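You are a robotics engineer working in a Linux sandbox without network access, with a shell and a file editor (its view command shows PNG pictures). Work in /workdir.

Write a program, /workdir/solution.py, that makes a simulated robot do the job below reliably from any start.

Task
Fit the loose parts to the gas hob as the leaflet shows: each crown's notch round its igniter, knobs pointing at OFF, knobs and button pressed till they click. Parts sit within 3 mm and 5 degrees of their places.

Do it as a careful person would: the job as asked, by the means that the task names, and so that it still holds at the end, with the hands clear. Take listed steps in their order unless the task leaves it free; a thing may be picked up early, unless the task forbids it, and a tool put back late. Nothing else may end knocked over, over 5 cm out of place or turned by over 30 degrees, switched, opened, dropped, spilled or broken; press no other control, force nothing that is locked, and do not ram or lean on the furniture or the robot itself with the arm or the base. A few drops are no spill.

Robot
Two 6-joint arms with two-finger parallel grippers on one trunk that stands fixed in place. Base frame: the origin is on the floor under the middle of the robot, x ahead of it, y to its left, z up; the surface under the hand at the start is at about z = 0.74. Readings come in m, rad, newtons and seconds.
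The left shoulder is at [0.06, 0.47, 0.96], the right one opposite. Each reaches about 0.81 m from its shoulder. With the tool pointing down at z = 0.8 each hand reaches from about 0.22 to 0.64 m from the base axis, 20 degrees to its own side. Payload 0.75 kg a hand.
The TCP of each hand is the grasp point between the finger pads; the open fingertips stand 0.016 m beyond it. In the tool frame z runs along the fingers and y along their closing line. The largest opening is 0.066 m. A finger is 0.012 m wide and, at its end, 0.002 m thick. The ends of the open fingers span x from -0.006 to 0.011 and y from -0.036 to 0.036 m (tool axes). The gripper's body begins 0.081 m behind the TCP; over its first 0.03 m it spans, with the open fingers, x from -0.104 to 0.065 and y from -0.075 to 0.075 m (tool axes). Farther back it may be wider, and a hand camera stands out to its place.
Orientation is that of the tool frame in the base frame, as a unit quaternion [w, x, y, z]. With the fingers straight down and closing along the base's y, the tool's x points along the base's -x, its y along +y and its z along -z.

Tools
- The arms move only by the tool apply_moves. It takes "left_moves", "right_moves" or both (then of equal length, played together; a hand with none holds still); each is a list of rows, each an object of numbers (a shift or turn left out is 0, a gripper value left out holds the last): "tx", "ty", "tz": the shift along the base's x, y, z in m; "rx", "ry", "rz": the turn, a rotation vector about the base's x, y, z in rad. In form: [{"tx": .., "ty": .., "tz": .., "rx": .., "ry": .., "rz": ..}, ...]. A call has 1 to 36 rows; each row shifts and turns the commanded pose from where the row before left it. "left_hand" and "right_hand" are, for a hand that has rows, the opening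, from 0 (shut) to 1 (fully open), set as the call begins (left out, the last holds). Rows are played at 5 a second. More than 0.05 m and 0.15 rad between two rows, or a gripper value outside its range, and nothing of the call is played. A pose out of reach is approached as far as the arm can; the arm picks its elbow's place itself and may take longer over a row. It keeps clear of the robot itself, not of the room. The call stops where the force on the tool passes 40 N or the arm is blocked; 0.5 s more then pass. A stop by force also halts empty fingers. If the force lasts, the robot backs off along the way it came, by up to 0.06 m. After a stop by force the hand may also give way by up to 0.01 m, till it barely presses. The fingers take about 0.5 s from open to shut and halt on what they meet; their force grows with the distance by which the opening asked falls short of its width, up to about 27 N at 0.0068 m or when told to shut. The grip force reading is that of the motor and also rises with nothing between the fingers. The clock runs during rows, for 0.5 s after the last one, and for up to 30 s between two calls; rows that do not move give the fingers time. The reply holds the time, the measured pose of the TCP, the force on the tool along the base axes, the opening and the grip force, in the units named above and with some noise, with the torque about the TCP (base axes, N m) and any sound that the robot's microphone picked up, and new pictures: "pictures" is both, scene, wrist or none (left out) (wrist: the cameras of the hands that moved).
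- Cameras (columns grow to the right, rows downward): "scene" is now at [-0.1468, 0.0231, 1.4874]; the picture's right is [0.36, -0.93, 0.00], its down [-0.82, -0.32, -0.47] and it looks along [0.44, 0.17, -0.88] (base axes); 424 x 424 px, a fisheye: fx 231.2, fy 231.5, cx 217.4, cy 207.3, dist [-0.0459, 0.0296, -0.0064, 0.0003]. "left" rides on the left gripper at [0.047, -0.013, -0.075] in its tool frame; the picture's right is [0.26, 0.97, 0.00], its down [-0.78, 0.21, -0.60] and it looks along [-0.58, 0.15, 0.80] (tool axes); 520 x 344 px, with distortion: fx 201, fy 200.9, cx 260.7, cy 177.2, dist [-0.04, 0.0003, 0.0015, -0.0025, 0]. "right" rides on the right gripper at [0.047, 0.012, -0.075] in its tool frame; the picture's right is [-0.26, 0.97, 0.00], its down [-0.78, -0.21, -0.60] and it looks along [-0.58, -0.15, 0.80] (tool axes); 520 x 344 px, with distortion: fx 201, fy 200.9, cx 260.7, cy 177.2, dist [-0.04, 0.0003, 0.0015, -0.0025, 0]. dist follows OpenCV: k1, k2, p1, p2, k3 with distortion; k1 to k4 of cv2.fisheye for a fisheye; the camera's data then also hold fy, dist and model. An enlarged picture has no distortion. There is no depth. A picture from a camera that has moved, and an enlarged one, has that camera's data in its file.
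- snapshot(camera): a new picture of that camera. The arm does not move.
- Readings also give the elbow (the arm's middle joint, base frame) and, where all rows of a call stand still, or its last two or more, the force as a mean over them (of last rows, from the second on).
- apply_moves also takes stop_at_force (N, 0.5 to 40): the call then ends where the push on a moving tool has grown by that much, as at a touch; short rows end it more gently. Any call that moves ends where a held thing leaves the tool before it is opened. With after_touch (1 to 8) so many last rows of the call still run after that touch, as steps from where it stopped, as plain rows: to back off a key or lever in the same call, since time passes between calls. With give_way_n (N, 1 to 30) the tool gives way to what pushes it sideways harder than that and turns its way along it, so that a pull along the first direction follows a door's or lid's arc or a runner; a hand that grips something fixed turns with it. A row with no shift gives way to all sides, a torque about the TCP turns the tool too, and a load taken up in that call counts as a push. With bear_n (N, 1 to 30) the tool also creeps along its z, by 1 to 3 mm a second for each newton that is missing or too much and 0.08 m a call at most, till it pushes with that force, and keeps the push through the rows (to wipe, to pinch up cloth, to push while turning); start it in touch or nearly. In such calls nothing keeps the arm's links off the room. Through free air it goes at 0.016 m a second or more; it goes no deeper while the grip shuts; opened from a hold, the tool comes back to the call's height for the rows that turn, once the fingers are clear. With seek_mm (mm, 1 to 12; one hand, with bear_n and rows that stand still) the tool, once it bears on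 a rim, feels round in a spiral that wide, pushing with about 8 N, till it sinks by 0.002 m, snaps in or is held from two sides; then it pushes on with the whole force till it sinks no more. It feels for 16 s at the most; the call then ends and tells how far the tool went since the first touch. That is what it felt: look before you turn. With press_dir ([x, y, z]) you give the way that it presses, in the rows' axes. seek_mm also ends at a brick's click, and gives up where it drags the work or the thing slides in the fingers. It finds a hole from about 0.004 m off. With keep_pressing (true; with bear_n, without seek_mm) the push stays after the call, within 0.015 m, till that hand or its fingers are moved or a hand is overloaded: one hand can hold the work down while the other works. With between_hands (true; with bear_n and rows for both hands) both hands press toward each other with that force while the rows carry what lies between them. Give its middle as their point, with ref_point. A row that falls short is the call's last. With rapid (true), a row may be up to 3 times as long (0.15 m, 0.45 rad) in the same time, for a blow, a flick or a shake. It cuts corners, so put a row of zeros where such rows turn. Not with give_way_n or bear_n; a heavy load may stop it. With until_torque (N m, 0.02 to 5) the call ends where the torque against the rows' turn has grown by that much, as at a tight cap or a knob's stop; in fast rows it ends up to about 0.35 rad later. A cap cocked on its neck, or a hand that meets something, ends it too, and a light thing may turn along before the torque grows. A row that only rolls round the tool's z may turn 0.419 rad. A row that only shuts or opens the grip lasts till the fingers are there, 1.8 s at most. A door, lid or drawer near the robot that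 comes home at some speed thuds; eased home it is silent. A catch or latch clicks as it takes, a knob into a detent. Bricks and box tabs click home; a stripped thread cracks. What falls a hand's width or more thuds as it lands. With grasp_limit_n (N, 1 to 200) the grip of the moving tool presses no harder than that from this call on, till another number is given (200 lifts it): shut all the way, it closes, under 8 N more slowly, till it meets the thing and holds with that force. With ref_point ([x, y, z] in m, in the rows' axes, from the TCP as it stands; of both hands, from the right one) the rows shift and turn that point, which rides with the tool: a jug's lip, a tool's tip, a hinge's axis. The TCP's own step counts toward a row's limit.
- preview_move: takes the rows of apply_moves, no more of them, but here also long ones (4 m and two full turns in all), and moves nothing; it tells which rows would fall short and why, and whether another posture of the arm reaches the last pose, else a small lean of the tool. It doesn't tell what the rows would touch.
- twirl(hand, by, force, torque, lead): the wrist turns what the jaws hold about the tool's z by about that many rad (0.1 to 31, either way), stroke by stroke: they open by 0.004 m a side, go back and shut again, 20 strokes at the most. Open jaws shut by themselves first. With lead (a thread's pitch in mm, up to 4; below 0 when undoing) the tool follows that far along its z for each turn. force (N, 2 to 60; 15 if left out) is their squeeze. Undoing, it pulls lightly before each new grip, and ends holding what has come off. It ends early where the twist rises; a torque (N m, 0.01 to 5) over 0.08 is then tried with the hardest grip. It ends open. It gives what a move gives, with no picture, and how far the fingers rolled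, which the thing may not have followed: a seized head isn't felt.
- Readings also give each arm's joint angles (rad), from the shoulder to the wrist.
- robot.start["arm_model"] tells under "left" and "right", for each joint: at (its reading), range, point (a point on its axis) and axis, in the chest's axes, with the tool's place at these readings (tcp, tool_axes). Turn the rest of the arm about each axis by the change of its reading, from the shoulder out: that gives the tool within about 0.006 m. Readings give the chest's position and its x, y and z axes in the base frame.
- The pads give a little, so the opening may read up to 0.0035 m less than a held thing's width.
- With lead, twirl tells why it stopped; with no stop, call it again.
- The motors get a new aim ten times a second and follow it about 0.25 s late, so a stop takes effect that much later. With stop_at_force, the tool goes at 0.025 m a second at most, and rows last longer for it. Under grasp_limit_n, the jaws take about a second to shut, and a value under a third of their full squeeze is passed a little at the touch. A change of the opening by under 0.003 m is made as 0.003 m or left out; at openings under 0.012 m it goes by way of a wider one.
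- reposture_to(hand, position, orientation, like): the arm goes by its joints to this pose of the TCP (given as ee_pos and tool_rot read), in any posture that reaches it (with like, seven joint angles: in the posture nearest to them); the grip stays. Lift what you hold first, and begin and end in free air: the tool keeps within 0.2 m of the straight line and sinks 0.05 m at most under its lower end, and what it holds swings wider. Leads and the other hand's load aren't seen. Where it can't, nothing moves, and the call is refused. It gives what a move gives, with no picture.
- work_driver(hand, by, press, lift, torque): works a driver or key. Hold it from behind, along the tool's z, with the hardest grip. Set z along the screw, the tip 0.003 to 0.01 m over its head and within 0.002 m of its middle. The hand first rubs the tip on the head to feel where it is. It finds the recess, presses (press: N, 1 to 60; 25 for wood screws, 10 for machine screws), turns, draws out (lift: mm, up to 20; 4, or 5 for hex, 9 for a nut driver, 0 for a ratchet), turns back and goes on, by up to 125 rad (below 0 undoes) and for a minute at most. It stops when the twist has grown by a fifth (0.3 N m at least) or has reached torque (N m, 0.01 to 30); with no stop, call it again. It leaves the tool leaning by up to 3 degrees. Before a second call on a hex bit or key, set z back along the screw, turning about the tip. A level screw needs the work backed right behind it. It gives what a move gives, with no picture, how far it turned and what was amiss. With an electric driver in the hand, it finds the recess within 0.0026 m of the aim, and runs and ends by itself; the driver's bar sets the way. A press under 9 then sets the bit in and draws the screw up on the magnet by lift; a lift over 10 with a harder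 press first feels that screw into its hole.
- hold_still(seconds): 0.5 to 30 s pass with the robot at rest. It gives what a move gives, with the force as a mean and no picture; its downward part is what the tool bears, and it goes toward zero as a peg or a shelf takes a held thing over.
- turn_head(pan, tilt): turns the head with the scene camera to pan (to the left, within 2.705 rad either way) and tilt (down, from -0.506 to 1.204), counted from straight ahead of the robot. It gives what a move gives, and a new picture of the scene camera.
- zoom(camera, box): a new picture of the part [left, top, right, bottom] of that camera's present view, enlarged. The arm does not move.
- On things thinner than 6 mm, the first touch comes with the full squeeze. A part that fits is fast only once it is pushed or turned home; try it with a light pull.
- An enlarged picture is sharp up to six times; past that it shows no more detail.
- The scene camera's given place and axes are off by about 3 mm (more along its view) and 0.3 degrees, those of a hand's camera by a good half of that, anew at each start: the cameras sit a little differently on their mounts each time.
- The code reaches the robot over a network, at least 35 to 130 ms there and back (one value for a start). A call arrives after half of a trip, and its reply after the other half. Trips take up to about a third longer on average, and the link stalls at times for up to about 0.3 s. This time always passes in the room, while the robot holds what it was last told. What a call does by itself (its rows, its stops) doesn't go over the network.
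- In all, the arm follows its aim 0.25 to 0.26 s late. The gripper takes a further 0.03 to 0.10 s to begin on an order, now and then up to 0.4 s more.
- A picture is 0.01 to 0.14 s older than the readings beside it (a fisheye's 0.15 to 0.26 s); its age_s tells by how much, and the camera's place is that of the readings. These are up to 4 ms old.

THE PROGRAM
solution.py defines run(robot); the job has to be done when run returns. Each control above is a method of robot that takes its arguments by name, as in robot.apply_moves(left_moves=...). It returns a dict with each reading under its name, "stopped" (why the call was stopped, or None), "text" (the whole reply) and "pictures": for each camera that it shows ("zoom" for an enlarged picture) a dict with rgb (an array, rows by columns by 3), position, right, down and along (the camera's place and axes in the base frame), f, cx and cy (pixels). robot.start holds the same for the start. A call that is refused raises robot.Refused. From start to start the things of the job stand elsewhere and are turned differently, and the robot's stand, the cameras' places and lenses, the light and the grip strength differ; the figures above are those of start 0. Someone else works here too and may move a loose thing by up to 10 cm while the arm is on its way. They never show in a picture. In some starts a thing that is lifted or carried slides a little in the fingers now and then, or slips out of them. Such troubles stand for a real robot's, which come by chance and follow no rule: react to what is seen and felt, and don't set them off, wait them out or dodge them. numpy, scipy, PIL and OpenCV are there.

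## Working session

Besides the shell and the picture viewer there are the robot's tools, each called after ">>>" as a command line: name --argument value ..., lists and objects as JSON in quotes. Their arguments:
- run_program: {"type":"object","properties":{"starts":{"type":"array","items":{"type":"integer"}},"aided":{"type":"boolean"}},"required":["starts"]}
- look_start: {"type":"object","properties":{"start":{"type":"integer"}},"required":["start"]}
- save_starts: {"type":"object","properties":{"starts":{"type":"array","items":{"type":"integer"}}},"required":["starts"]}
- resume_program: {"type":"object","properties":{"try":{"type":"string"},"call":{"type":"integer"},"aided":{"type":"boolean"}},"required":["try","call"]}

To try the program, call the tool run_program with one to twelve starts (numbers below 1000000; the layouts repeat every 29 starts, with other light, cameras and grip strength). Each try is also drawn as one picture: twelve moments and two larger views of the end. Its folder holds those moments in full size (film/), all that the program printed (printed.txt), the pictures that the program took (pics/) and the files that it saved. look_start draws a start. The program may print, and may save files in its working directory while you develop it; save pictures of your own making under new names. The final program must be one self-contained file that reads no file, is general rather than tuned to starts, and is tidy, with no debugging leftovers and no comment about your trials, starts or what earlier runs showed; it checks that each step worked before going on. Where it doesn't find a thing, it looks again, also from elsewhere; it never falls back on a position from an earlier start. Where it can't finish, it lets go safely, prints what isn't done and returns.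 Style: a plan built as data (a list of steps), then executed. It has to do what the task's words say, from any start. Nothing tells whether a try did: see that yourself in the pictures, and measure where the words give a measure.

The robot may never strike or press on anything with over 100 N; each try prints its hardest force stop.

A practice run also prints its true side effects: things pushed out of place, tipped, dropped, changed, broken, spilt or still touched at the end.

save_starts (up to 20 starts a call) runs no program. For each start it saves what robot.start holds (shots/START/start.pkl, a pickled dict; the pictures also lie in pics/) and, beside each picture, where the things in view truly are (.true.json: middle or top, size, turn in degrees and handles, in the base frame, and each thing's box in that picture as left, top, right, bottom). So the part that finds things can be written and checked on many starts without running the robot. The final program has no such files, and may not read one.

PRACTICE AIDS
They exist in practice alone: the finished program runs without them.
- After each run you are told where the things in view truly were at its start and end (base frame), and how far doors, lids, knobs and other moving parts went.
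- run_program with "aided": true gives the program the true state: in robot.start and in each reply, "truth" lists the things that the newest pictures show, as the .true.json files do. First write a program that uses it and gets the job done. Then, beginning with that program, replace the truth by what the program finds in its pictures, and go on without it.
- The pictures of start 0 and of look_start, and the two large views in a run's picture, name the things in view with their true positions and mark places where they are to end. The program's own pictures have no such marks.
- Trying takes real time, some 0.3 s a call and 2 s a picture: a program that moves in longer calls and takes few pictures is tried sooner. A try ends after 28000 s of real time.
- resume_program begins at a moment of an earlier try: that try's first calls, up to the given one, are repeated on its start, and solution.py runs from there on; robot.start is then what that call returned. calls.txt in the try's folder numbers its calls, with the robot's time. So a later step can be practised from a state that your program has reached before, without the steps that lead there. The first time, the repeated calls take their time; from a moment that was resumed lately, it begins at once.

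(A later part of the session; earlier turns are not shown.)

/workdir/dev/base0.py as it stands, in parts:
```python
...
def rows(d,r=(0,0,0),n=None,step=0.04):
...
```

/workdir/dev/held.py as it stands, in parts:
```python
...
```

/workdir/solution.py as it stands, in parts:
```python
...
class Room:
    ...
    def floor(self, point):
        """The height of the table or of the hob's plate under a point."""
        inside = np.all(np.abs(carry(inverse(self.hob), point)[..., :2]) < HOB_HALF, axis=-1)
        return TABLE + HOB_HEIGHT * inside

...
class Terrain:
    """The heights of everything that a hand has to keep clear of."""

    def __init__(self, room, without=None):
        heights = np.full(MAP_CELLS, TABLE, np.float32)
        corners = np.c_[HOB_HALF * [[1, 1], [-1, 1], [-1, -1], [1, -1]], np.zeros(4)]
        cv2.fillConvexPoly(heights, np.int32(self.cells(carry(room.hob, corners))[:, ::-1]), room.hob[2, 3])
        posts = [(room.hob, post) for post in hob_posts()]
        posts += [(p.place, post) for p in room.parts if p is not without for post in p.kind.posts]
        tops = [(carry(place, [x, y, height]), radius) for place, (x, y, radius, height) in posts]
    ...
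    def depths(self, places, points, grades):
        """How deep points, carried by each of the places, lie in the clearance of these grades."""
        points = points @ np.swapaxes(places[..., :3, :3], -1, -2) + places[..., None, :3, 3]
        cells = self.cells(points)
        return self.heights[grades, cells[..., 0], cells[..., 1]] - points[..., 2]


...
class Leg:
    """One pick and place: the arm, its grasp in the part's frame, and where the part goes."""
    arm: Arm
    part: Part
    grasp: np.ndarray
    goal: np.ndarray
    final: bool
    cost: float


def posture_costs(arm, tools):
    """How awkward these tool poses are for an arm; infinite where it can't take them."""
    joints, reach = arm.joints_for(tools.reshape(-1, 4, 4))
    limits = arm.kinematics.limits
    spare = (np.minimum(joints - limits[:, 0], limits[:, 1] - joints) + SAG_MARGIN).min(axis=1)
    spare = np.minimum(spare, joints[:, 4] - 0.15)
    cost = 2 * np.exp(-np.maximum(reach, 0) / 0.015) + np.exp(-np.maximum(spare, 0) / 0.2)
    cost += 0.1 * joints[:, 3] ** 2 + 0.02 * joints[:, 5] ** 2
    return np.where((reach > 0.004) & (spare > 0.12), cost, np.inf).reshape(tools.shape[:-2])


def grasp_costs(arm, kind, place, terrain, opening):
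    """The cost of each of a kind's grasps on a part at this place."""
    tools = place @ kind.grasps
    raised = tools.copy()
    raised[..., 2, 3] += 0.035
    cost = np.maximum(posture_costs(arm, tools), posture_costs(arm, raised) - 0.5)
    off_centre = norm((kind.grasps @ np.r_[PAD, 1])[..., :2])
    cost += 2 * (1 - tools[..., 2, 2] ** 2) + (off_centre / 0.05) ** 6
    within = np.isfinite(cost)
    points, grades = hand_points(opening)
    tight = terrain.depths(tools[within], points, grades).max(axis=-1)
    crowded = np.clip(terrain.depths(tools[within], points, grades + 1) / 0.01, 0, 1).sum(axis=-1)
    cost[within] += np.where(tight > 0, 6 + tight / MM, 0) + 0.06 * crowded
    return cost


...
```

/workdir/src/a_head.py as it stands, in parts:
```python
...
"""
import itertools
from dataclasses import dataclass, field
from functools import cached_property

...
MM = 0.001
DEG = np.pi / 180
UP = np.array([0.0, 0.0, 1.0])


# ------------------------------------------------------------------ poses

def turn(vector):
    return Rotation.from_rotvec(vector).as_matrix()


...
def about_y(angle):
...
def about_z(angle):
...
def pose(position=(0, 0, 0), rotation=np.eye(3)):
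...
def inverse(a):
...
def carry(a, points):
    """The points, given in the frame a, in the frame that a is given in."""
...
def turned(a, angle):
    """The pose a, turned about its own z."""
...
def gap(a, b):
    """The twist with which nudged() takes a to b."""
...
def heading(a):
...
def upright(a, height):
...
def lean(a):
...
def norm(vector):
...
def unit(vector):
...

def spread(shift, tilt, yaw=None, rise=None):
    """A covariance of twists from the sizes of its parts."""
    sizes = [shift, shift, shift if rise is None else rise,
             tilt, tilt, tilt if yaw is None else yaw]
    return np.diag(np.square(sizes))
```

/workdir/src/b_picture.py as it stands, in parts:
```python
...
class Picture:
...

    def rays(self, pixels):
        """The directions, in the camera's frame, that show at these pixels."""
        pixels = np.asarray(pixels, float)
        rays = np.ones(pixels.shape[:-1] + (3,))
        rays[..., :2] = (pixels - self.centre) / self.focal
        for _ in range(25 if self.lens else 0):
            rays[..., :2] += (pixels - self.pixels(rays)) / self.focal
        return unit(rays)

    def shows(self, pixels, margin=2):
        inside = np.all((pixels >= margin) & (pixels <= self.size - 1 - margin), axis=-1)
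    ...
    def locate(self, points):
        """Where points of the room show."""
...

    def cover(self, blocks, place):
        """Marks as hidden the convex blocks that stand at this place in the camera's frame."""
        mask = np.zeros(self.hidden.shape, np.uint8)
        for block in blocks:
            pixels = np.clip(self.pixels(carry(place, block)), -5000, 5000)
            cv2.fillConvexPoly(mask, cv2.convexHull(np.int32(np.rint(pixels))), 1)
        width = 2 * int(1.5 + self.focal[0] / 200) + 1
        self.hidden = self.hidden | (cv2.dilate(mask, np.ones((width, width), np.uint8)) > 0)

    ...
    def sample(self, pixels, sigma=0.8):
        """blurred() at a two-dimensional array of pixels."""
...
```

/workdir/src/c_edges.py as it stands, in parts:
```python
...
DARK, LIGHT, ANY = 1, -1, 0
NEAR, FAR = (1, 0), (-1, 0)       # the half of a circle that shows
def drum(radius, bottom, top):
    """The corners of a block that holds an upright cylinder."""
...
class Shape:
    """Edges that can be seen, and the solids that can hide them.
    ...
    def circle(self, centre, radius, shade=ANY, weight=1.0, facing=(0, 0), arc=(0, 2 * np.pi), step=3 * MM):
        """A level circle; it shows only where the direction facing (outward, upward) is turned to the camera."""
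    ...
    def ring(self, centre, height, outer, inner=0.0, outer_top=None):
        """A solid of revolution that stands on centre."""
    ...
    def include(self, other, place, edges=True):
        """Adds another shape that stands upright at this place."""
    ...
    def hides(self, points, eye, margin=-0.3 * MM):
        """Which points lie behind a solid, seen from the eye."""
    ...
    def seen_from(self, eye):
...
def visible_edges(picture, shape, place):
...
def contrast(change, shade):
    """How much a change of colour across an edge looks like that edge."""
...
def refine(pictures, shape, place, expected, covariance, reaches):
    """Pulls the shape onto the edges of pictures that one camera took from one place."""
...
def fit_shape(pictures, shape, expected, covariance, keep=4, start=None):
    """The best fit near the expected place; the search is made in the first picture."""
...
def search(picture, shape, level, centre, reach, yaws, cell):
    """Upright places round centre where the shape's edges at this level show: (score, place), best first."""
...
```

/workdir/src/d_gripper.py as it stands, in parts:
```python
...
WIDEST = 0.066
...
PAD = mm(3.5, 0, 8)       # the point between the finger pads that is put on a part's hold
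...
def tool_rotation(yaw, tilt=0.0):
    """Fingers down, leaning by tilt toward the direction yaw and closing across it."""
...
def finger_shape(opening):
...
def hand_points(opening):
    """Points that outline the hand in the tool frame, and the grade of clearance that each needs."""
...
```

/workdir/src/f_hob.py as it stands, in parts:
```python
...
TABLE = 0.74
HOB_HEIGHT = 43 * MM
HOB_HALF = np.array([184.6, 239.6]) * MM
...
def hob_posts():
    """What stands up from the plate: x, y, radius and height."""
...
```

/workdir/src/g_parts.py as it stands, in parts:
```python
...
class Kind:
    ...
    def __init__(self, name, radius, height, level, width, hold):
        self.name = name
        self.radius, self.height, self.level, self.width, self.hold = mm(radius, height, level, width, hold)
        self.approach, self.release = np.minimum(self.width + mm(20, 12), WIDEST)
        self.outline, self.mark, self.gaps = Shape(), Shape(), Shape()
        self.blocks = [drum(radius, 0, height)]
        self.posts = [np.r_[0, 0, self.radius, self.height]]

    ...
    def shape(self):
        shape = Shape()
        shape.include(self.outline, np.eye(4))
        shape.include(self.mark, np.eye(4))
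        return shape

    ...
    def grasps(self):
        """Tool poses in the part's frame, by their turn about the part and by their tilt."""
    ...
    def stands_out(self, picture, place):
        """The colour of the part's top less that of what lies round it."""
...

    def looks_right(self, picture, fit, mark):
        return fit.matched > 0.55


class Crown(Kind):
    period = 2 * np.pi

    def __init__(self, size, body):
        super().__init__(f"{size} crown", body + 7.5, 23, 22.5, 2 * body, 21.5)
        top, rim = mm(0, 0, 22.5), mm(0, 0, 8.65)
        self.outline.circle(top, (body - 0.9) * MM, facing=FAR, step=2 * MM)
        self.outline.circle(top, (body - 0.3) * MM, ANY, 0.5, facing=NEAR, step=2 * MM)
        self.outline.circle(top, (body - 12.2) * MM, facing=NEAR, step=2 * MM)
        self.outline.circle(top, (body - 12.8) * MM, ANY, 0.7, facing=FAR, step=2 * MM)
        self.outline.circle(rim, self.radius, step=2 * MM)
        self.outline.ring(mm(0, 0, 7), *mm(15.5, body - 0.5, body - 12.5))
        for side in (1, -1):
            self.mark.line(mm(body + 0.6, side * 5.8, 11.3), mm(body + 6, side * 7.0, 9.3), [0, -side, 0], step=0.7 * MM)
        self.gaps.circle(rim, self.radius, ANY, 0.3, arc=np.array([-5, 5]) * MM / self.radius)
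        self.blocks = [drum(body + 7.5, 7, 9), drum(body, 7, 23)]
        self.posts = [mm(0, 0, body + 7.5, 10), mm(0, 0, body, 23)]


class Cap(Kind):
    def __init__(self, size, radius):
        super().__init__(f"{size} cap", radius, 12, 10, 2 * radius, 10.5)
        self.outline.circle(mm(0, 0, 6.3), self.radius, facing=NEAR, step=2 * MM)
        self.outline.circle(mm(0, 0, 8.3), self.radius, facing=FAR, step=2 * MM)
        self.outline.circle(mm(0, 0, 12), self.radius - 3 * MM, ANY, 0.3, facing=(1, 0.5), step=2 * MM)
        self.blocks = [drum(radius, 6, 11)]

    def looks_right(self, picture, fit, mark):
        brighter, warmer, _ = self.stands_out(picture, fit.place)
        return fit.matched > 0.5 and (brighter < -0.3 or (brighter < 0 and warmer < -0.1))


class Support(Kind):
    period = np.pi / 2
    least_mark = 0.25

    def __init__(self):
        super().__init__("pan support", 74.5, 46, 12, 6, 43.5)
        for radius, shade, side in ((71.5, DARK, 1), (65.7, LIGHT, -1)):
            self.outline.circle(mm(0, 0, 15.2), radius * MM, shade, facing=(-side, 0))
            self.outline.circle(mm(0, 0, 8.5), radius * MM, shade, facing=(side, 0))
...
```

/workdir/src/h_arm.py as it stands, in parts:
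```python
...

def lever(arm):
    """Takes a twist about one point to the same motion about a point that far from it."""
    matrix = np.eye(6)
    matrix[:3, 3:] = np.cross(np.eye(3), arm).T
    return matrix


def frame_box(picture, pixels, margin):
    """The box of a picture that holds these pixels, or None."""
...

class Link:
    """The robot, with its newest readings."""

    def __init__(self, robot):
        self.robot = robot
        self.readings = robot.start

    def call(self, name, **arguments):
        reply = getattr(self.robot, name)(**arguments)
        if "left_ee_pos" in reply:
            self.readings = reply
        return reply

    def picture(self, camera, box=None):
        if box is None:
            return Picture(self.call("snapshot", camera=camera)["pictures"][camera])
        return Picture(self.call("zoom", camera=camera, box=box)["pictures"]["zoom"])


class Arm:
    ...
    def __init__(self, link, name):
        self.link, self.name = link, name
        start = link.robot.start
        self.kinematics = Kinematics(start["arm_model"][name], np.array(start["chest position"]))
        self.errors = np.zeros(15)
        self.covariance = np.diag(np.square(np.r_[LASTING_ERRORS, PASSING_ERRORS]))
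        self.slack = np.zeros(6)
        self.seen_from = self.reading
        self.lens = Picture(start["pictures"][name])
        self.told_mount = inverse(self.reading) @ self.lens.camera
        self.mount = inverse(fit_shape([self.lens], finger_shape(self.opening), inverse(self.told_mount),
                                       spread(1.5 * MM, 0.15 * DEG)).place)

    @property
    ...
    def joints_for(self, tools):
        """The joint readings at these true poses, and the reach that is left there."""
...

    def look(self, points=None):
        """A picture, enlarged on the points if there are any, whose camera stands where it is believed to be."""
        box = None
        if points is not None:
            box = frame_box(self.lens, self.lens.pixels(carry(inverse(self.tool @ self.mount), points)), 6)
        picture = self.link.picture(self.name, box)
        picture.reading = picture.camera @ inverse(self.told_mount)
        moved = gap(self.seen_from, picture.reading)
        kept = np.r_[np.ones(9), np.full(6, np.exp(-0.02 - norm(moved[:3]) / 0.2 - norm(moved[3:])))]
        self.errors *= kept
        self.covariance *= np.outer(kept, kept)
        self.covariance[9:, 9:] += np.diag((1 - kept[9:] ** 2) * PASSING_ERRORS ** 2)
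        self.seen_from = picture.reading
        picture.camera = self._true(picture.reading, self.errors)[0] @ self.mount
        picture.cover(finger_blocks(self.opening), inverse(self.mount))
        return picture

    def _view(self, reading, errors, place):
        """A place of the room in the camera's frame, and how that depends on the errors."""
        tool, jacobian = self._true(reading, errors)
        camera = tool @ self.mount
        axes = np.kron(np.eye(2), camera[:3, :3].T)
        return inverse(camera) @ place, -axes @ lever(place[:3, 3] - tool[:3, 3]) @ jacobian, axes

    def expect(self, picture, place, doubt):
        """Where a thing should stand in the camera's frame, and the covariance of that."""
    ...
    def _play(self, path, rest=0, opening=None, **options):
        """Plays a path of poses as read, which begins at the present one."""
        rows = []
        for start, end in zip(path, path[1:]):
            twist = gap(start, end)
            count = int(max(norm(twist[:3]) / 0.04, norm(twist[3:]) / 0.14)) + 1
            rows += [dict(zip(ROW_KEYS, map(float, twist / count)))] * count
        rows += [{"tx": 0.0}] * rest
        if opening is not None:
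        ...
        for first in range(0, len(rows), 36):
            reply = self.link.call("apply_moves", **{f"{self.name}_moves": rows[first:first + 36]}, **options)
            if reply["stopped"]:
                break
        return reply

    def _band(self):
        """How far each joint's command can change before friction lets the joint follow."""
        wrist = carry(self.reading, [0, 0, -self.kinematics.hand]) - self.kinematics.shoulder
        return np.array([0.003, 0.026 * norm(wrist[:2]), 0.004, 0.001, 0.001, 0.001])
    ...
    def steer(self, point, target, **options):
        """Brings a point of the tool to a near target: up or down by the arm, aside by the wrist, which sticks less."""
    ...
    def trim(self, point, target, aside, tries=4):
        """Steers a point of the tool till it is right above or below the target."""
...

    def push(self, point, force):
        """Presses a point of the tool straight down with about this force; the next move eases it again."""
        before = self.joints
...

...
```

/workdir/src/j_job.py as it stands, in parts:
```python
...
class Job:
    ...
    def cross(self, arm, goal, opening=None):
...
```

View /workdir/view/a.png

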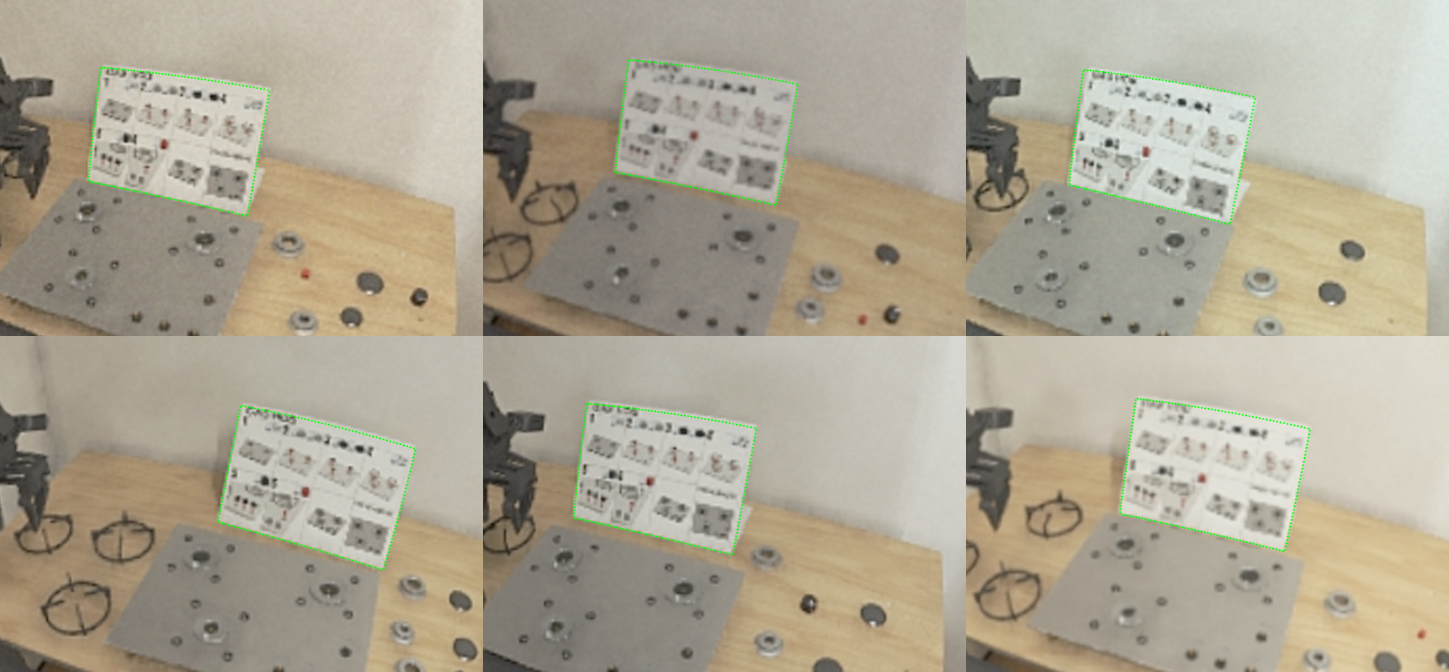

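```bash
cd /workdir
python3 - <<'E'
p='/workdir/src/a_head.py'; s=open(p).read()
s=s.replace('''def spread(shift, tilt''','''def both_axes(rotation):
    """Takes twists from the axes of a frame to those that its rotation is given in."""
    return np.kron(np.eye(2), rotation)


def lever(arm):
    """Takes a twist about one point to the same motion about a point that far from it."""
    matrix = np.eye(6)
    matrix[:3, 3:] = np.cross(np.eye(3), arm).T
    return matrix


def spread(shift, tilt''')
s=s.replace('''UP = np.array([0.0, 0.0, 1.0])
''','''UP = np.array([0.0, 0.0, 1.0])


class Trouble(Exception):
    """Something didn't go as planned; the step is taken up again from what can be seen."""
''')
open(p,'w').write(s)

p='/workdir/src/b_picture.py'; s=open(p).read()
s=s.replace('''    def rays(self, pixels):
        """The directions, in the camera's frame, that show at these pixels."""
        pixels = np.asarray(pixels, float)
        rays = np.ones(pixels.shape[:-1] + (3,))
        rays[..., :2] = (pixels - self.centre) / self.focal
        for _ in range(25 if self.lens else 0):
            rays[..., :2] += (pixels - self.pixels(rays)) / self.focal
        return unit(rays)

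''','')
s=s.replace('''    def cover(self, blocks, place):''','''    def expect(self, place, doubt):
        """A place of the room and the doubt about it, in the camera's frame."""
        axes = both_axes(self.camera[:3, :3].T)
        return inverse(self.camera) @ place, axes @ doubt @ axes.T

    def frame(self, points, margin):
        """The box of the picture that holds these points of the room, or None."""
        pixels = self.locate(points)
        low = np.maximum(pixels.min(axis=0) - margin, 0)
        high = np.minimum(pixels.max(axis=0) + margin, self.size)
        return [int(v) for v in (*low, *high)] if np.all(high - low > 20) else None

    def cover(self, blocks, place):''')
open(p,'w').write(s)

p='/workdir/src/g_parts.py'; s=open(p).read()
s=s[:s.index('class Crown(Kind)')]
s=s.replace('''        self.outline, self.mark, self.gaps = Shape(), Shape(), Shape()
''','''        # The outline is the same all round. The mark tells the turn; gaps are edges that the mark leaves out.
        self.outline, self.mark, self.gaps, self.trim = Shape(), Shape(), Shape(), Shape()
''').replace('''        shape.include(self.outline, np.eye(4))
        shape.include(self.mark, np.eye(4))
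''','''        for edges in (self.outline, self.mark, self.trim):
            shape.include(edges, np.eye(4))
''').replace('''    def looks_right(self, picture, fit, mark):
        return fit.matched > 0.55
''','''    def looks_right(self, picture, fit, marked):
        """Whether a fit at a place where nothing was known shows such a part."""
        return fit.matched > 0.5 and marked
''')
s+='''class Crown(Kind):
    period = 2 * np.pi
    NOTCH = 11.1 * DEG

    def __init__(self, size, body):
        super().__init__(f"{size} crown", body + 7.5, 23, 22.5, 2 * body, 21.5)
        for radius, z, weight, facing in [(body - 1, 23, 1, (0, 0)), (body - 0.3, 22.4, 0.5, (1, 0.3)),
                                          (body - 11.1, 23, 1, (0, 0)), (body - 12.3, 21.7, 0.5, (-1, 0.3)),
                                          (body + 7.5, 9.1, 1, (0, 0)), (body + 7.5, 7.1, 0.3, (1, -0.3))]:
            self.outline.circle(mm(0, 0, z), radius * MM, ANY, weight, facing, step=2 * MM)
        self.outline.ring(mm(0, 0, 7), *mm(15, body - 0.5, body - 12.5))
        self.gaps.circle(mm(0, 0, 9.1), self.radius, ANY, 0.3, arc=(-0.7 * self.NOTCH, 0.7 * self.NOTCH))
        port, wall = Shape(), (1, 0, -0.3)
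        for side, z in ((1, 21.9), (-1, 17.1)):
            axes = about_z(side * self.NOTCH)
            self.mark.line(axes @ mm(body + 1, 0, 11.5), axes @ mm(body + 6.5, 0, 9.4), -side * axes[:, 1], step=0.7 * MM)
            port.line(mm(body, 0.9 * side, 17.6), mm(body, 0.9 * side, 21.4), [0, side, 0], DARK, 0.5, wall)
            port.line(mm(body, -0.6, z), mm(body, 0.6, z), side * UP, DARK, 0.2, wall)
        for angle in np.arange(24) * 15 * DEG:
            self.trim.include(port, pose(rotation=about_z(angle)))
        self.blocks = [drum(body + 7.5, 7, 9), drum(body, 7, 23), drum(body - 9, 0, 7)]
        self.posts = [mm(0, 0, body + 7.5, 10), mm(0, 0, body, 23)]

    def looks_right(self, picture, fit, marked):
        return fit.matched > 0.55


class Cap(Kind):
    def __init__(self, size, radius):
        super().__init__(f"{size} cap", radius, 12, 10, 2 * radius, 10.5)
        self.outline.circle(mm(0, 0, 12), self.radius - 3 * MM, ANY, 0.6, step=2 * MM)
        self.outline.circle(mm(0, 0, 10), self.radius, facing=(1, 1.2), step=2 * MM)
        self.outline.circle(mm(0, 0, 6), self.radius, ANY, 0.5, NEAR, step=2 * MM)
        self.blocks = [drum(radius, 6, 12), drum(radius - 15, 0, 6)]

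    def looks_right(self, picture, fit, marked):
        brighter, warmer, _ = self.stands_out(picture, fit.place)
        return fit.matched > 0.5 and (brighter < -0.3 or (brighter < 0 and warmer < -0.1))


class Support(Kind):
    period = np.pi / 2
    least_mark = 0.25

    def __init__(self):
        super().__init__("pan support", 74.5, 46, 13, 6, 43.5)
        for radius, shade, top, bottom in ((71.5, DARK, FAR, NEAR), (65.7, LIGHT, NEAR, FAR)):
            self.outline.circle(mm(0, 0, 16.1), radius * MM, shade, facing=top)
            self.outline.circle(mm(0, 0, 9.4), radius * MM, shade, facing=bottom)
        bar = Shape()
        for start, end, outward in [((24, 2.7), (68, 2.7), (0, 1, 0)), ((24, -2.7), (68, -2.7), (0, -1, 0)),
                                    ((22, -1.5), (22, 1.5), (-1, 0, 0))]:
            bar.line(mm(*start, 45.5), mm(*end, 45.5), outward, DARK, facing=-np.array(outward), step=2 * MM)
            bar.line(mm(*start, 37.3), mm(*end, 37.3), outward, DARK, facing=outward, step=2 * MM)
        self.blocks, self.posts = [], []
        for angle in self.turns():
            place = pose(rotation=about_z(angle))
            self.mark.include(bar, place)
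            self.blocks += [carry(place, box((22, 74), (-3, 3), (37, 46))), carry(place, box((63, 74), (-4, 4), (0, 46)))]
            self.posts += [np.r_[about_z(angle)[:2, 0] * r, mm(4, 46)] for r in mm(*range(25, 75, 5))]
        for angle in np.arange(16) * np.pi / 8:
            self.blocks.append(box((64.5, 71.5), (-14, 14), (9, 16)) @ about_z(angle).T)
        self.posts += [np.r_[about_z(angle)[:2, 0] * 68.5 * MM, mm(4, 16)] for angle in np.arange(72) * 5 * DEG]

    def holds(self):
        return [([along, 0, self.hold], tool_rotation(yaw, tilt))
                for along in mm(30, 54) for yaw in (0, np.pi) for tilt in TILTS]

    def turns(self):
        return np.arange(4) * np.pi / 2


class Knob(Kind):
    period = 2 * np.pi
    clear_mark = 0.7
    clicks = True

    def __init__(self):
        super().__init__("knob", 18, 24, 22.9, 36, 12)
        for radius, z, weight, facing in [(15, 24, 0.7, (0, 0)), (16.5, 22.9, 1, (1, 1)),
                                          (18, 12.6, 0.4, (1, 0.15)), (18, 0, 0.7, NEAR)]:
            self.outline.circle(mm(0, 0, z), radius * MM, ANY, weight, facing, step=1.5 * MM)
        for side in (1, -1):
            self.mark.line(mm(4.5, side * 1.63, 24.5), mm(13.5, side * 1.63, 24.5), [0, side, 0], LIGHT, step=0.7 * MM)
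        self.mark.line(mm(2.9, -1, 24.5), mm(2.9, 1, 24.5), [-1, 0, 0], LIGHT)
        self.blocks = [np.vstack([drum(18, 0, 13), drum(16.5, 24, 24)])]


class Button(Kind):
    clicks = True

    def __init__(self):
        super().__init__("spark button", 9, 16, 15, 18, 12)
        for radius, z, weight, facing in [(8, 16, 0.7, (0, 0)), (9, 14.9, 1, (1, 1)), (9, 0, 1, NEAR)]:
            self.outline.circle(mm(0, 0, z), radius * MM, ANY, weight, facing, step=MM)

    def looks_right(self, picture, fit, marked):
        return fit.matched > 0.3 and self.stands_out(picture, fit.place)[2] > 0.12


CROWNS = {"small": Crown("small", 22), "medium": Crown("medium", 29)}
CAPS = {"small": Cap("small", 24), "medium": Cap("medium", 31)}
SUPPORT, KNOB, BUTTON = Support(), Knob(), Button()


@dataclass(eq=False)
class Part:
    kind: Kind
    place: np.ndarray
    turn_known: bool
    step: object = None       # the step that it is meant for


def marked_turn(picture, kind, place):
    """The part at this place in the camera's frame, turned to where its mark shows best; and how clearly."""
    eye = inverse(place)[:3, 3]
    marks = np.vstack([kind.mark.rows, kind.gaps.rows])
    weights = np.r_[kind.mark.rows[:, 13], -kind.gaps.rows[:, 13]]
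    yaws = np.arange(-kind.period / 2, kind.period / 2, 1.5 * DEG)
    turns = turn(yaws[:, None] * UP).transpose(0, 2, 1)
    points, outward, facing = (marks[:, k:k + 3] @ turns for k in (0, 6, 9))
    inner, outer = (picture.pixels(carry(place, points + step * outward)) for step in mm(-1.3, 1.3))
    seen = (picture.shows(inner) & picture.shows(outer) & (np.sum(facing * (eye - points), axis=-1) >= 0)
            & ~kind.outline.hides(points.reshape(-1, 3), eye, 1.0 * MM).reshape(points.shape[:2]))
    clear = np.tanh(contrast(picture.sample(outer) - picture.sample(inner), marks[:, 12]) / 0.2)
    scores = (clear * seen) @ weights / np.maximum(seen @ (1.0 * (weights > 0)), kind.least_mark * np.sum(weights > 0))
    best = np.argmax(ndimage.uniform_filter1d(scores, 3, mode="wrap"))
    return turned(place, yaws[best]), scores[best]


def fit_part(picture, kind, expected, covariance, keep=0, turn_known=False):
    """A part's fit, and whether it bears out the turn; if it doesn't, the part keeps the expected one."""
    fit = fit_shape([picture], kind.shape if turn_known else kind.outline, expected, covariance, keep)
    if not kind.period:
        return fit, True
    place, mark = marked_turn(picture, kind, fit.place)
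    if mark < kind.clear_mark:
        return fit, False
    expected = turned(expected, heading(inverse(expected) @ place))
    fits = [refine([picture], kind.shape, turned(place, angle), expected, covariance, (5, 3, 2, 1.5))
            for angle in (0, -2.5 * DEG, 2.5 * DEG)]
    return max(fits, key=lambda fit: fit.count), True


def spot(picture, kind, centre, reach, doubt, keep=0):
    """What looks like a part of this kind round centre, at its level: (how well it matches, the part)."""
    sightings = []
    for score, place in search(picture, kind.outline, kind.level, centre, reach, [0.0], max(1.2 * MM, kind.radius / 35))[:8]:
        expected, covariance = picture.expect(place, doubt)
        whole = len(kind.outline.seen_from(inverse(expected)[:3, 3]))
        if score > 0.3 and len(visible_edges(picture, kind.outline, expected)) > 0.6 * whole:
            fit, marked = fit_part(picture, kind, expected, covariance, keep)
            if kind.looks_right(picture, fit, marked):
                sightings.append((fit.matched, Part(kind, picture.camera @ fit.place, not kind.period)))
    return sightings


'''
open(p,'w').write(s)

p='/workdir/src/h_arm.py'; s=open(p).read()
i=s.index('def lever(arm)'); j=s.index('class Link')
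s=s[:i]+s[j:]
s=s.replace('''    """The robot, with its newest readings."""
''','''    """The robot, with its newest readings and the sounds that have not been attended to."""
''').replace('''        self.readings = robot.start

    def call(self, name, **arguments):
        reply = getattr(self.robot, name)(**arguments)
        if "left_ee_pos" in reply:
            self.readings = reply
        return reply
''','''        self.readings = robot.start
        self.sounds = []

    def call(self, name, **arguments):
        try:
            reply = getattr(self.robot, name)(**arguments)
        except self.robot.Refused as refusal:
            raise Trouble(f"{name} was refused: {refusal}") from refusal
        if "left_ee_pos" in reply:
            self.readings = reply
        self.sounds += re.findall("snap|pop", str(reply.get("heard")))
        return reply
''').replace('''        self.mount = inverse(fit_shape([self.lens], finger_shape(self.opening), inverse(self.told_mount),
                                       spread(1.5 * MM, 0.15 * DEG)).place)
''','''        self.mount, self.mount_matched = self.told_mount, 0.5
        self.fit_mount(self.lens)
''').replace('''    def look(self, points=None):
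        """A picture, enlarged on the points if there are any, whose camera stands where it is believed to be."""
        box = None
        if points is not None:
            box = frame_box(self.lens, self.lens.pixels(carry(inverse(self.tool @ self.mount), points)), 6)
        picture = self.link.picture(self.name, box)
''','''    def fit_mount(self, picture):
        """Finds where the camera sits on the hand by how the fingers show in its picture."""
        fit = fit_shape([picture], finger_shape(self.opening), inverse(self.told_mount),
                        spread(2.5 * MM, 0.25 * DEG), keep=12)
        if fit.matched > self.mount_matched:
            self.mount, self.mount_matched = inverse(fit.place), fit.matched

    def look(self, points=None):
        """A picture, enlarged on the points if there are any, whose camera stands where it is believed to be."""
        self.lens.camera = self.tool @ self.mount
        picture = self.link.picture(self.name, None if points is None else self.lens.frame(points, 6))
''').replace("axes = np.kron(np.eye(2), camera[:3, :3].T)","axes = both_axes(camera[:3, :3].T)"
).replace('''            if reply["stopped"]:
                break
        return reply
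''','''            if reply["stopped"]:
                self.slack = np.zeros(6)
                if "left the tool" in reply["stopped"]:
                    raise Trouble("the part slipped out of the fingers")
                break
        return reply
''').replace('''        if reply["stopped"]:
            self.slack = np.zeros(6)
        return reply

    def line''','''        if reply["stopped"]:
            self.slack = np.zeros(6)
        return reply

    def line''').replace('''    def push(self, point, force):''','''    def lower(self, point, target):
        """Takes a point of the tool down to a target by short steps, till it sticks; gives the height that is left."""
        left = carry(self.tool, point)[2] - target[2]
        for _ in range(10):
            before = left
            self.steer(point, target + max(before - 4 * MM, -2 * MM) * UP, touching=True)
            left = carry(self.tool, point)[2] - target[2]
            if left < 1 * MM or before - left < 0.7 * MM:
                break
        return left

    def feel_for_hole(self):
        self._play([self.reading], rest=3, bear_n=8, seek_mm=3, press_dir=[0, 0, -1])
        self._play([self.reading], rest=10, bear_n=1, press_dir=[0, 0, -1])
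        self.slack = np.zeros(6)

    def push(self, point, force):''')
open(p,'w').write(s)
p='/workdir/src/a_head.py'; s=open(p).read()
s=s.replace("import itertools\nfrom dataclasses import dataclass, field","import itertools\nimport re\nfrom dataclasses import dataclass, field")
open(p,'w').write(s)
p='/workdir/src/d_gripper.py'; s=open(p).read()
s=s.replace('''TILTS =''','''TIP = mm(3.8, 0, 15.4)    # the middle of the shut fingers' end
TILTS =''',1)
open(p,'w').write(s)
E
cat > src/i_room.py <<'E'
# --------------------------------------------------------------- the room

STAND_FRONT, STAND_TOP = 0.185, 0.83      # the plate that the arms stand on
LEAFLET_HALF, LEAFLET_RUN, LEAFLET_HEIGHT = mm(210, 150, 265)
MAP_CORNER, MAP_CELLS, CELL = np.array([-0.1, -1.0]), (600, 1200), 2 * MM
# Grades of clearance: sideways and upward.
SIDE_ROOM, HEAD_ROOM = mm(2, 5, 10, 20), mm(1, 3, 7, 14)


def find_leaflet(picture, hob):
    """The middle of the foot of the card that leans behind the hob, or None."""
    corners = np.array([[x, side * LEAFLET_HALF, z] for x, side, z in
                        [(0, 1, 0), (LEAFLET_RUN, 1, LEAFLET_HEIGHT), (LEAFLET_RUN, -1, LEAFLET_HEIGHT), (0, -1, 0)]])
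    shape = Shape()
    for start, end in zip(corners, np.roll(corners, -1, axis=0)):
        shape.line(start, end, unit((start + end) / 2 - corners.mean(axis=0)), step=8 * MM)
    behind = hob @ pose([HOB_HALF[0] + 0.07, 0, -HOB_HEIGHT])
    doubt = np.diag(np.square(np.r_[mm(30, 80, 1), 0.2 * DEG, 0.2 * DEG, 5 * DEG]))
    fit = fit_shape([picture], shape, *picture.expect(behind, doubt), keep=16)
    return upright(picture.camera @ fit.place, TABLE) if fit.matched > 0.55 else None


@dataclass
class Room:
    hob: np.ndarray
    leaflet: np.ndarray
    parts: list = field(default_factory=list)

    def floor(self, point):
        """The height of the table or of the hob's plate under a point."""
        inside = np.all(np.abs(carry(inverse(self.hob), point)[..., :2]) < HOB_HALF, axis=-1)
        return TABLE + HOB_HEIGHT * inside

    def stands(self, place):
        """Whether a part at this place stands flat on the table or on the bare plate."""
        off_seats = norm(carry(inverse(self.hob), place[:3, 3])[:2] - np.array(hob_posts())[:, :2]).min() > 12 * MM
        return off_seats and lean(place) < 4 * DEG and abs(place[2, 3] - self.floor(place[:3, 3])) < 4.5 * MM

    def is_taken(self, part):
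        """Whether a known part lies where this one seems to be; a fitted part may carry one of another sort."""
        return any(norm(part.place[:2, 3] - other.place[:2, 3]) < 0.7 * (part.kind.radius + other.kind.radius)
                   for other in self.parts if self.stands(other.place) or type(other.kind) is type(part.kind))


class Terrain:
    """The heights of everything that a hand has to keep clear of."""

    def __init__(self, room, without=None):
        heights = np.full(MAP_CELLS, TABLE, np.float32)
        corners = np.c_[HOB_HALF * [[1, 1], [-1, 1], [-1, -1], [1, -1]], np.zeros(4)]
        cv2.fillConvexPoly(heights, np.int32(self.cells(carry(room.hob, corners))[:, ::-1]), room.hob[2, 3])
        posts = [(room.hob, post) for post in hob_posts()]
        posts += [(p.place, post) for p in room.parts if p is not without for post in p.kind.posts]
        tops = [(carry(place, [x, y, height]) + radius * np.sin(lean(place)) * UP, radius)
                for place, (x, y, radius, height) in posts]
        for top, radius in sorted(tops, key=lambda item: item[0][2]):
            cv2.circle(heights, tuple(int(c) for c in self.cells(top)[::-1]), round(radius / CELL), top[2], -1)
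        x, y = (MAP_CORNER[k] + CELL * np.arange(MAP_CELLS[k]) for k in (0, 1))
        plane = carry(inverse(room.leaflet), np.stack(np.broadcast_arrays(x[:, None], y, TABLE), axis=-1))
        ramp = np.clip((plane[..., 0] + 6 * MM) / LEAFLET_RUN, 0, 1.05) * LEAFLET_HEIGHT
        heights = np.maximum(heights, np.float32(TABLE + ramp * (np.abs(plane[..., 1]) < LEAFLET_HALF + 6 * MM)))
        heights[x < STAND_FRONT] = STAND_TOP
        sizes = 2 * np.rint(SIDE_ROOM / CELL).astype(int) + 1
        self.heights = np.array([cv2.dilate(heights, cv2.getStructuringElement(cv2.MORPH_ELLIPSE, (n, n))) + up
                                 for n, up in zip(sizes, HEAD_ROOM)])

    @staticmethod
    def cells(points):
        return np.clip(np.rint((points[..., :2] - MAP_CORNER) / CELL).astype(int), 0, np.array(MAP_CELLS) - 1)

    def depths(self, places, points, grades):
        """How deep points, carried by each of the places, lie in the clearance of these grades."""
        points = points @ np.swapaxes(places[..., :3, :3], -1, -2) + places[..., None, :3, 3]
        cells = self.cells(points)
        return self.heights[grades, cells[..., 0], cells[..., 1]] - points[..., 2]


# --------------------------------------------------------- choosing grasps

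RELAY_COST, HIGHEST_COST = 1.5, 30
SAG_MARGIN = np.array([0, 0.1, 0, 0, 0, 0])   # the arm's weight takes the shoulder right up to its limit
SIGHT = unit(np.array([-0.3, 0.0, 1.0]))      # a line of sight past the fingers, in the tool's axes


@dataclass
class Leg:
    """One pick and place: the arm, its grasp in the part's frame, and where the part goes."""
    arm: Arm
    part: Part
    grasp: np.ndarray
    goal: np.ndarray
    final: bool
    cost: float


def posture_costs(arm, tools):
    """How awkward these tool poses are for an arm; infinite where it can't take them."""
    joints, reach = arm.joints_for(tools.reshape(-1, 4, 4))
    limits = arm.kinematics.limits
    spare = (np.minimum(joints - limits[:, 0], limits[:, 1] - joints) + SAG_MARGIN).min(axis=1)
    spare = np.minimum(spare, joints[:, 4] - 0.15)
    cost = 4 * np.exp(-np.maximum(reach, 0) / 0.02) + np.exp(-np.maximum(spare, 0) / 0.2)
    cost += 0.1 * joints[:, 3] ** 2 + 0.02 * joints[:, 5] ** 2
    return np.where((reach > 0.004) & (spare > 0.12), cost, np.inf).reshape(tools.shape[:-2])


def hand_costs(arm, tools, terrain, opening):
    """The cost of working at these tool poses: the posture, the slant and the want of room."""
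    raised = tools.copy()
    raised[..., 2, 3] += 0.035
    cost = np.maximum(posture_costs(arm, tools), posture_costs(arm, raised) - 0.5) + 2 * (1 - tools[..., 2, 2] ** 2)
    within = np.isfinite(cost)
    points, grades = hand_points(opening)
    tight = terrain.depths(tools[within], points, grades).max(axis=-1)
    crowded = np.clip(terrain.depths(tools[within], points, grades + 1) / 0.01, 0, 1).sum(axis=-1)
    cost[within] += np.where(tight > 0, 6 + tight / MM, 0) + 0.06 * crowded
    return cost


def grasp_costs(arm, kind, place, terrain, opening):
    """The cost of each of a kind's grasps on a part at this place."""
    off_centre = norm((kind.grasps @ np.r_[PAD, 1])[..., :2])
    return hand_costs(arm, place @ kind.grasps, terrain, opening) + (off_centre / 0.05) ** 6


def free_spots(room, kind, terrain, near):
    """Free places on the table or on the plate, those first that lie nearest to all of the points."""
    x, y = np.meshgrid(np.arange(kind.radius - 0.2, 0.14, 0.02), np.arange(-0.58, 0.59, 0.02))
    spots = carry(room.hob, np.c_[x.ravel(), y.ravel(), np.zeros(x.size)])
    spots[:, 2] = room.floor(spots)
    footprint = np.vstack([drum(radius, 0, 0) for radius in np.linspace(0, kind.radius / MM + 4, 5)])
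    places = np.array([pose(spot) for spot in spots])
    free = terrain.depths(places, footprint, 2).max(axis=-1) < HEAD_ROOM[2] + 2 * MM
    free &= np.all(room.floor(spots[:, None] + 1.3 * footprint) == spots[:, 2:], axis=1)
    return places[free][np.argsort(norm(spots[free][:, None] - near).max(axis=1))]


def choose_leg(arms, room, part, seat, misses=(), direct=True):
    """The first leg of the cheapest way to the seat, straight there or by way of a free spot.

    Misses are the arms and tool poses with which the part wasn't got.
    """
    kind, terrain = part.kind, Terrain(room, without=part)
    turns, any_turn = kind.turns(), kind.period < 2 * np.pi
    picks, seats, legs = {}, {}, []
    for arm in arms:
        picks[arm] = grasp_costs(arm, kind, part.place, terrain, kind.approach)
        for tool in [tool for other, tool in misses if other is arm and norm(gap(tool, part.place)[:3]) < 0.08]:
            picks[arm] += np.exp(2 * (np.sum((part.place @ kind.grasps * tool)[..., :3, :3], axis=(2, 3)) - 3))
        cost = 2 * grasp_costs(arm, kind, seat, terrain, kind.release)
        seats[arm] = np.broadcast_to(cost.min(axis=0), cost.shape) if any_turn else cost
        total = picks[arm] + seats[arm] + (0 if direct else np.inf)
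        k, tilt = np.unravel_index(np.argmin(total), total.shape)
        goal = turned(seat, turns[np.argmin(cost[:, tilt])] - turns[k] if any_turn else 0.0)
        legs.append(Leg(arm, part, kind.grasps[k, tilt], goal, True, total[k, tilt]))
    if min(leg.cost for leg in legs) > RELAY_COST + 0.5:
        sums = (np.arange(len(turns))[:, None] + np.arange(len(turns))) % len(turns)
        shared = free_spots(room, kind, terrain, [arm.kinematics.shoulder for arm in arms])[:40]
        for place in [*shared, *free_spots(room, kind, terrain, [part.place[:3, 3], seat[:3, 3]])[:40:4]]:
            there = {arm: grasp_costs(arm, kind, place, terrain, kind.approach)[sums] for arm in arms}
            onward = np.min([(there[arm] + seats[arm]).min(axis=(1, 2)) for arm in arms], axis=0)
            for arm in arms:
                total = there[arm] + picks[arm] + onward[:, None, None] + RELAY_COST
                i, k, tilt = np.unravel_index(np.argmin(total), total.shape)
                legs.append(Leg(arm, part, kind.grasps[k, tilt], turned(place, turns[i]), False, total[i, k, tilt]))
    return min(legs, key=lambda leg: leg.cost)


def choose_grasp(arms, room, part, places, opening):
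    """The arm and the grasp that do best at all of these places of a part."""
    terrain = Terrain(room, without=part)
    costs = np.array([sum(grasp_costs(arm, part.kind, place, terrain, opening) for place in places) for arm in arms])
    which, k, tilt = np.unravel_index(np.argmin(costs), costs.shape)
    return Leg(arms[which], part, part.kind.grasps[k, tilt], places[-1], True, costs.min())


def viewpoints(arm, terrain, point, distance, slant):
    """Costs and tool poses from which the camera sees a point from this far, each from a new side.

    The best one looks down on it, and by the slant ahead.
    """
    rotations = np.array([tool_rotation(yaw, tilt) for yaw in np.arange(24) * 15 * DEG for tilt in TILTS])
    sights = rotations @ SIGHT
    eyes = point - distance * sights
    tools = np.array([pose(eye - rotation @ arm.mount[:3, 3], rotation) for eye, rotation in zip(eyes, rotations)])
    cost = posture_costs(arm, tools) + 0.1 * np.abs(arm.joints_for(tools)[0][:, 5])
    cost += 1.5 * np.arccos(np.clip(sights @ about_y(-slant) @ -UP, -1, 1))
    cost[terrain.depths(tools, hand_points(WIDEST)[0], 3).max(axis=-1) > -0.01] = np.inf
    views = []
    while len(views) < 3 and np.isfinite(cost.min()):
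        best = np.argmin(cost)
        views.append((cost[best], tools[best]))
        cost[norm(rotations[:, :, 0] - rotations[best, :, 0]) < 0.9] = np.inf
    return views


E
cat dev/t16.py | head -40
```

```text
exec(open('dev/lib.py').read()); import json
KN={'medium burner crown':CROWNS['medium'],'small burner crown':CROWNS['small'],'medium burner cap':CAPS['medium'],'small burner cap':CAPS['small'],'hob knob':KNOB,'spark button cap':BUTTON,'pan support':SUPPORT}
OFF={'crown':-90,'knob':90,'support':45}
class R: pass
def world(s):
    T=[]
    for c in ('scene','left','right'): T+=[t for t in json.load(open(f'shots/{s}/pics/000_{c}.true.json'))['things'] if all(t['centre']!=u['centre'] for u in T)]
    h=[t['centre'] for t in T if t['name']=='gas hob'][0]; room=Room(pose([*h[:2],.783]),(h[0]+.24,h[1]-.22,h[1]+.25))
    for t in T:
        if t['name'] in KN: room.parts.append(Part(KN[t['name']],pose([*t['centre'][:2],.74],about_z((t['yaw']+OFF.get(t['name'].split()[-1],0))*DEG)),True))
    r=R(); r.start=load(f'shots/{s}/start.pkl'); l=Link(r); return room,[Arm(l,n) for n in('left','right')]
STEPS=[(CROWNS[b.size],pose(b.centre,about_z(np.pi))) for b in BURNERS]+[(CAPS[b.size],pose(b.centre+mm(0,0,16.5))) for b in BURNERS]+[(SUPPORT,pose(b.centre,about_z(np.pi/4))) for b in BURNERS]+[(KNOB,pose(c+mm(0,0,3))) for c in SPINDLES.values()]+[(BUTTON,pose(SPARK_STEM+mm(0,0,3)))]
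if __name__=='__main__':
  for s in map(int,sys.argv[1:]):
    room,arms=world(s); out=[]; t=time.time()
    for kind,seat in STEPS:
        seat=room.hob@seat; o=''
        for i in range(4):
            L=[p for p in room.parts if p.kind is kind and not p.step]
            if not L: o='---'; break
            leg=min((choose_leg(arms,room,p,seat) for p in L),key=lambda l:l.cost); p=leg.part
            o+='%s%.0f:%.1f%s>'%(leg.arm.name[0],np.arcsin((leg.grasp[:3,:3]@[1,0,0])[2])/-DEG+0.01,leg.cost,'P' if not leg.final and leg.goal[2,3]>.76 else ''); p.place=leg.goal
            if leg.final: p.step=True; break
        out.append(o[:-1])
    print(s,room.hob[:2,3],' '.join(out),'%.0fs'%(time.time()-t),flush=True)
```

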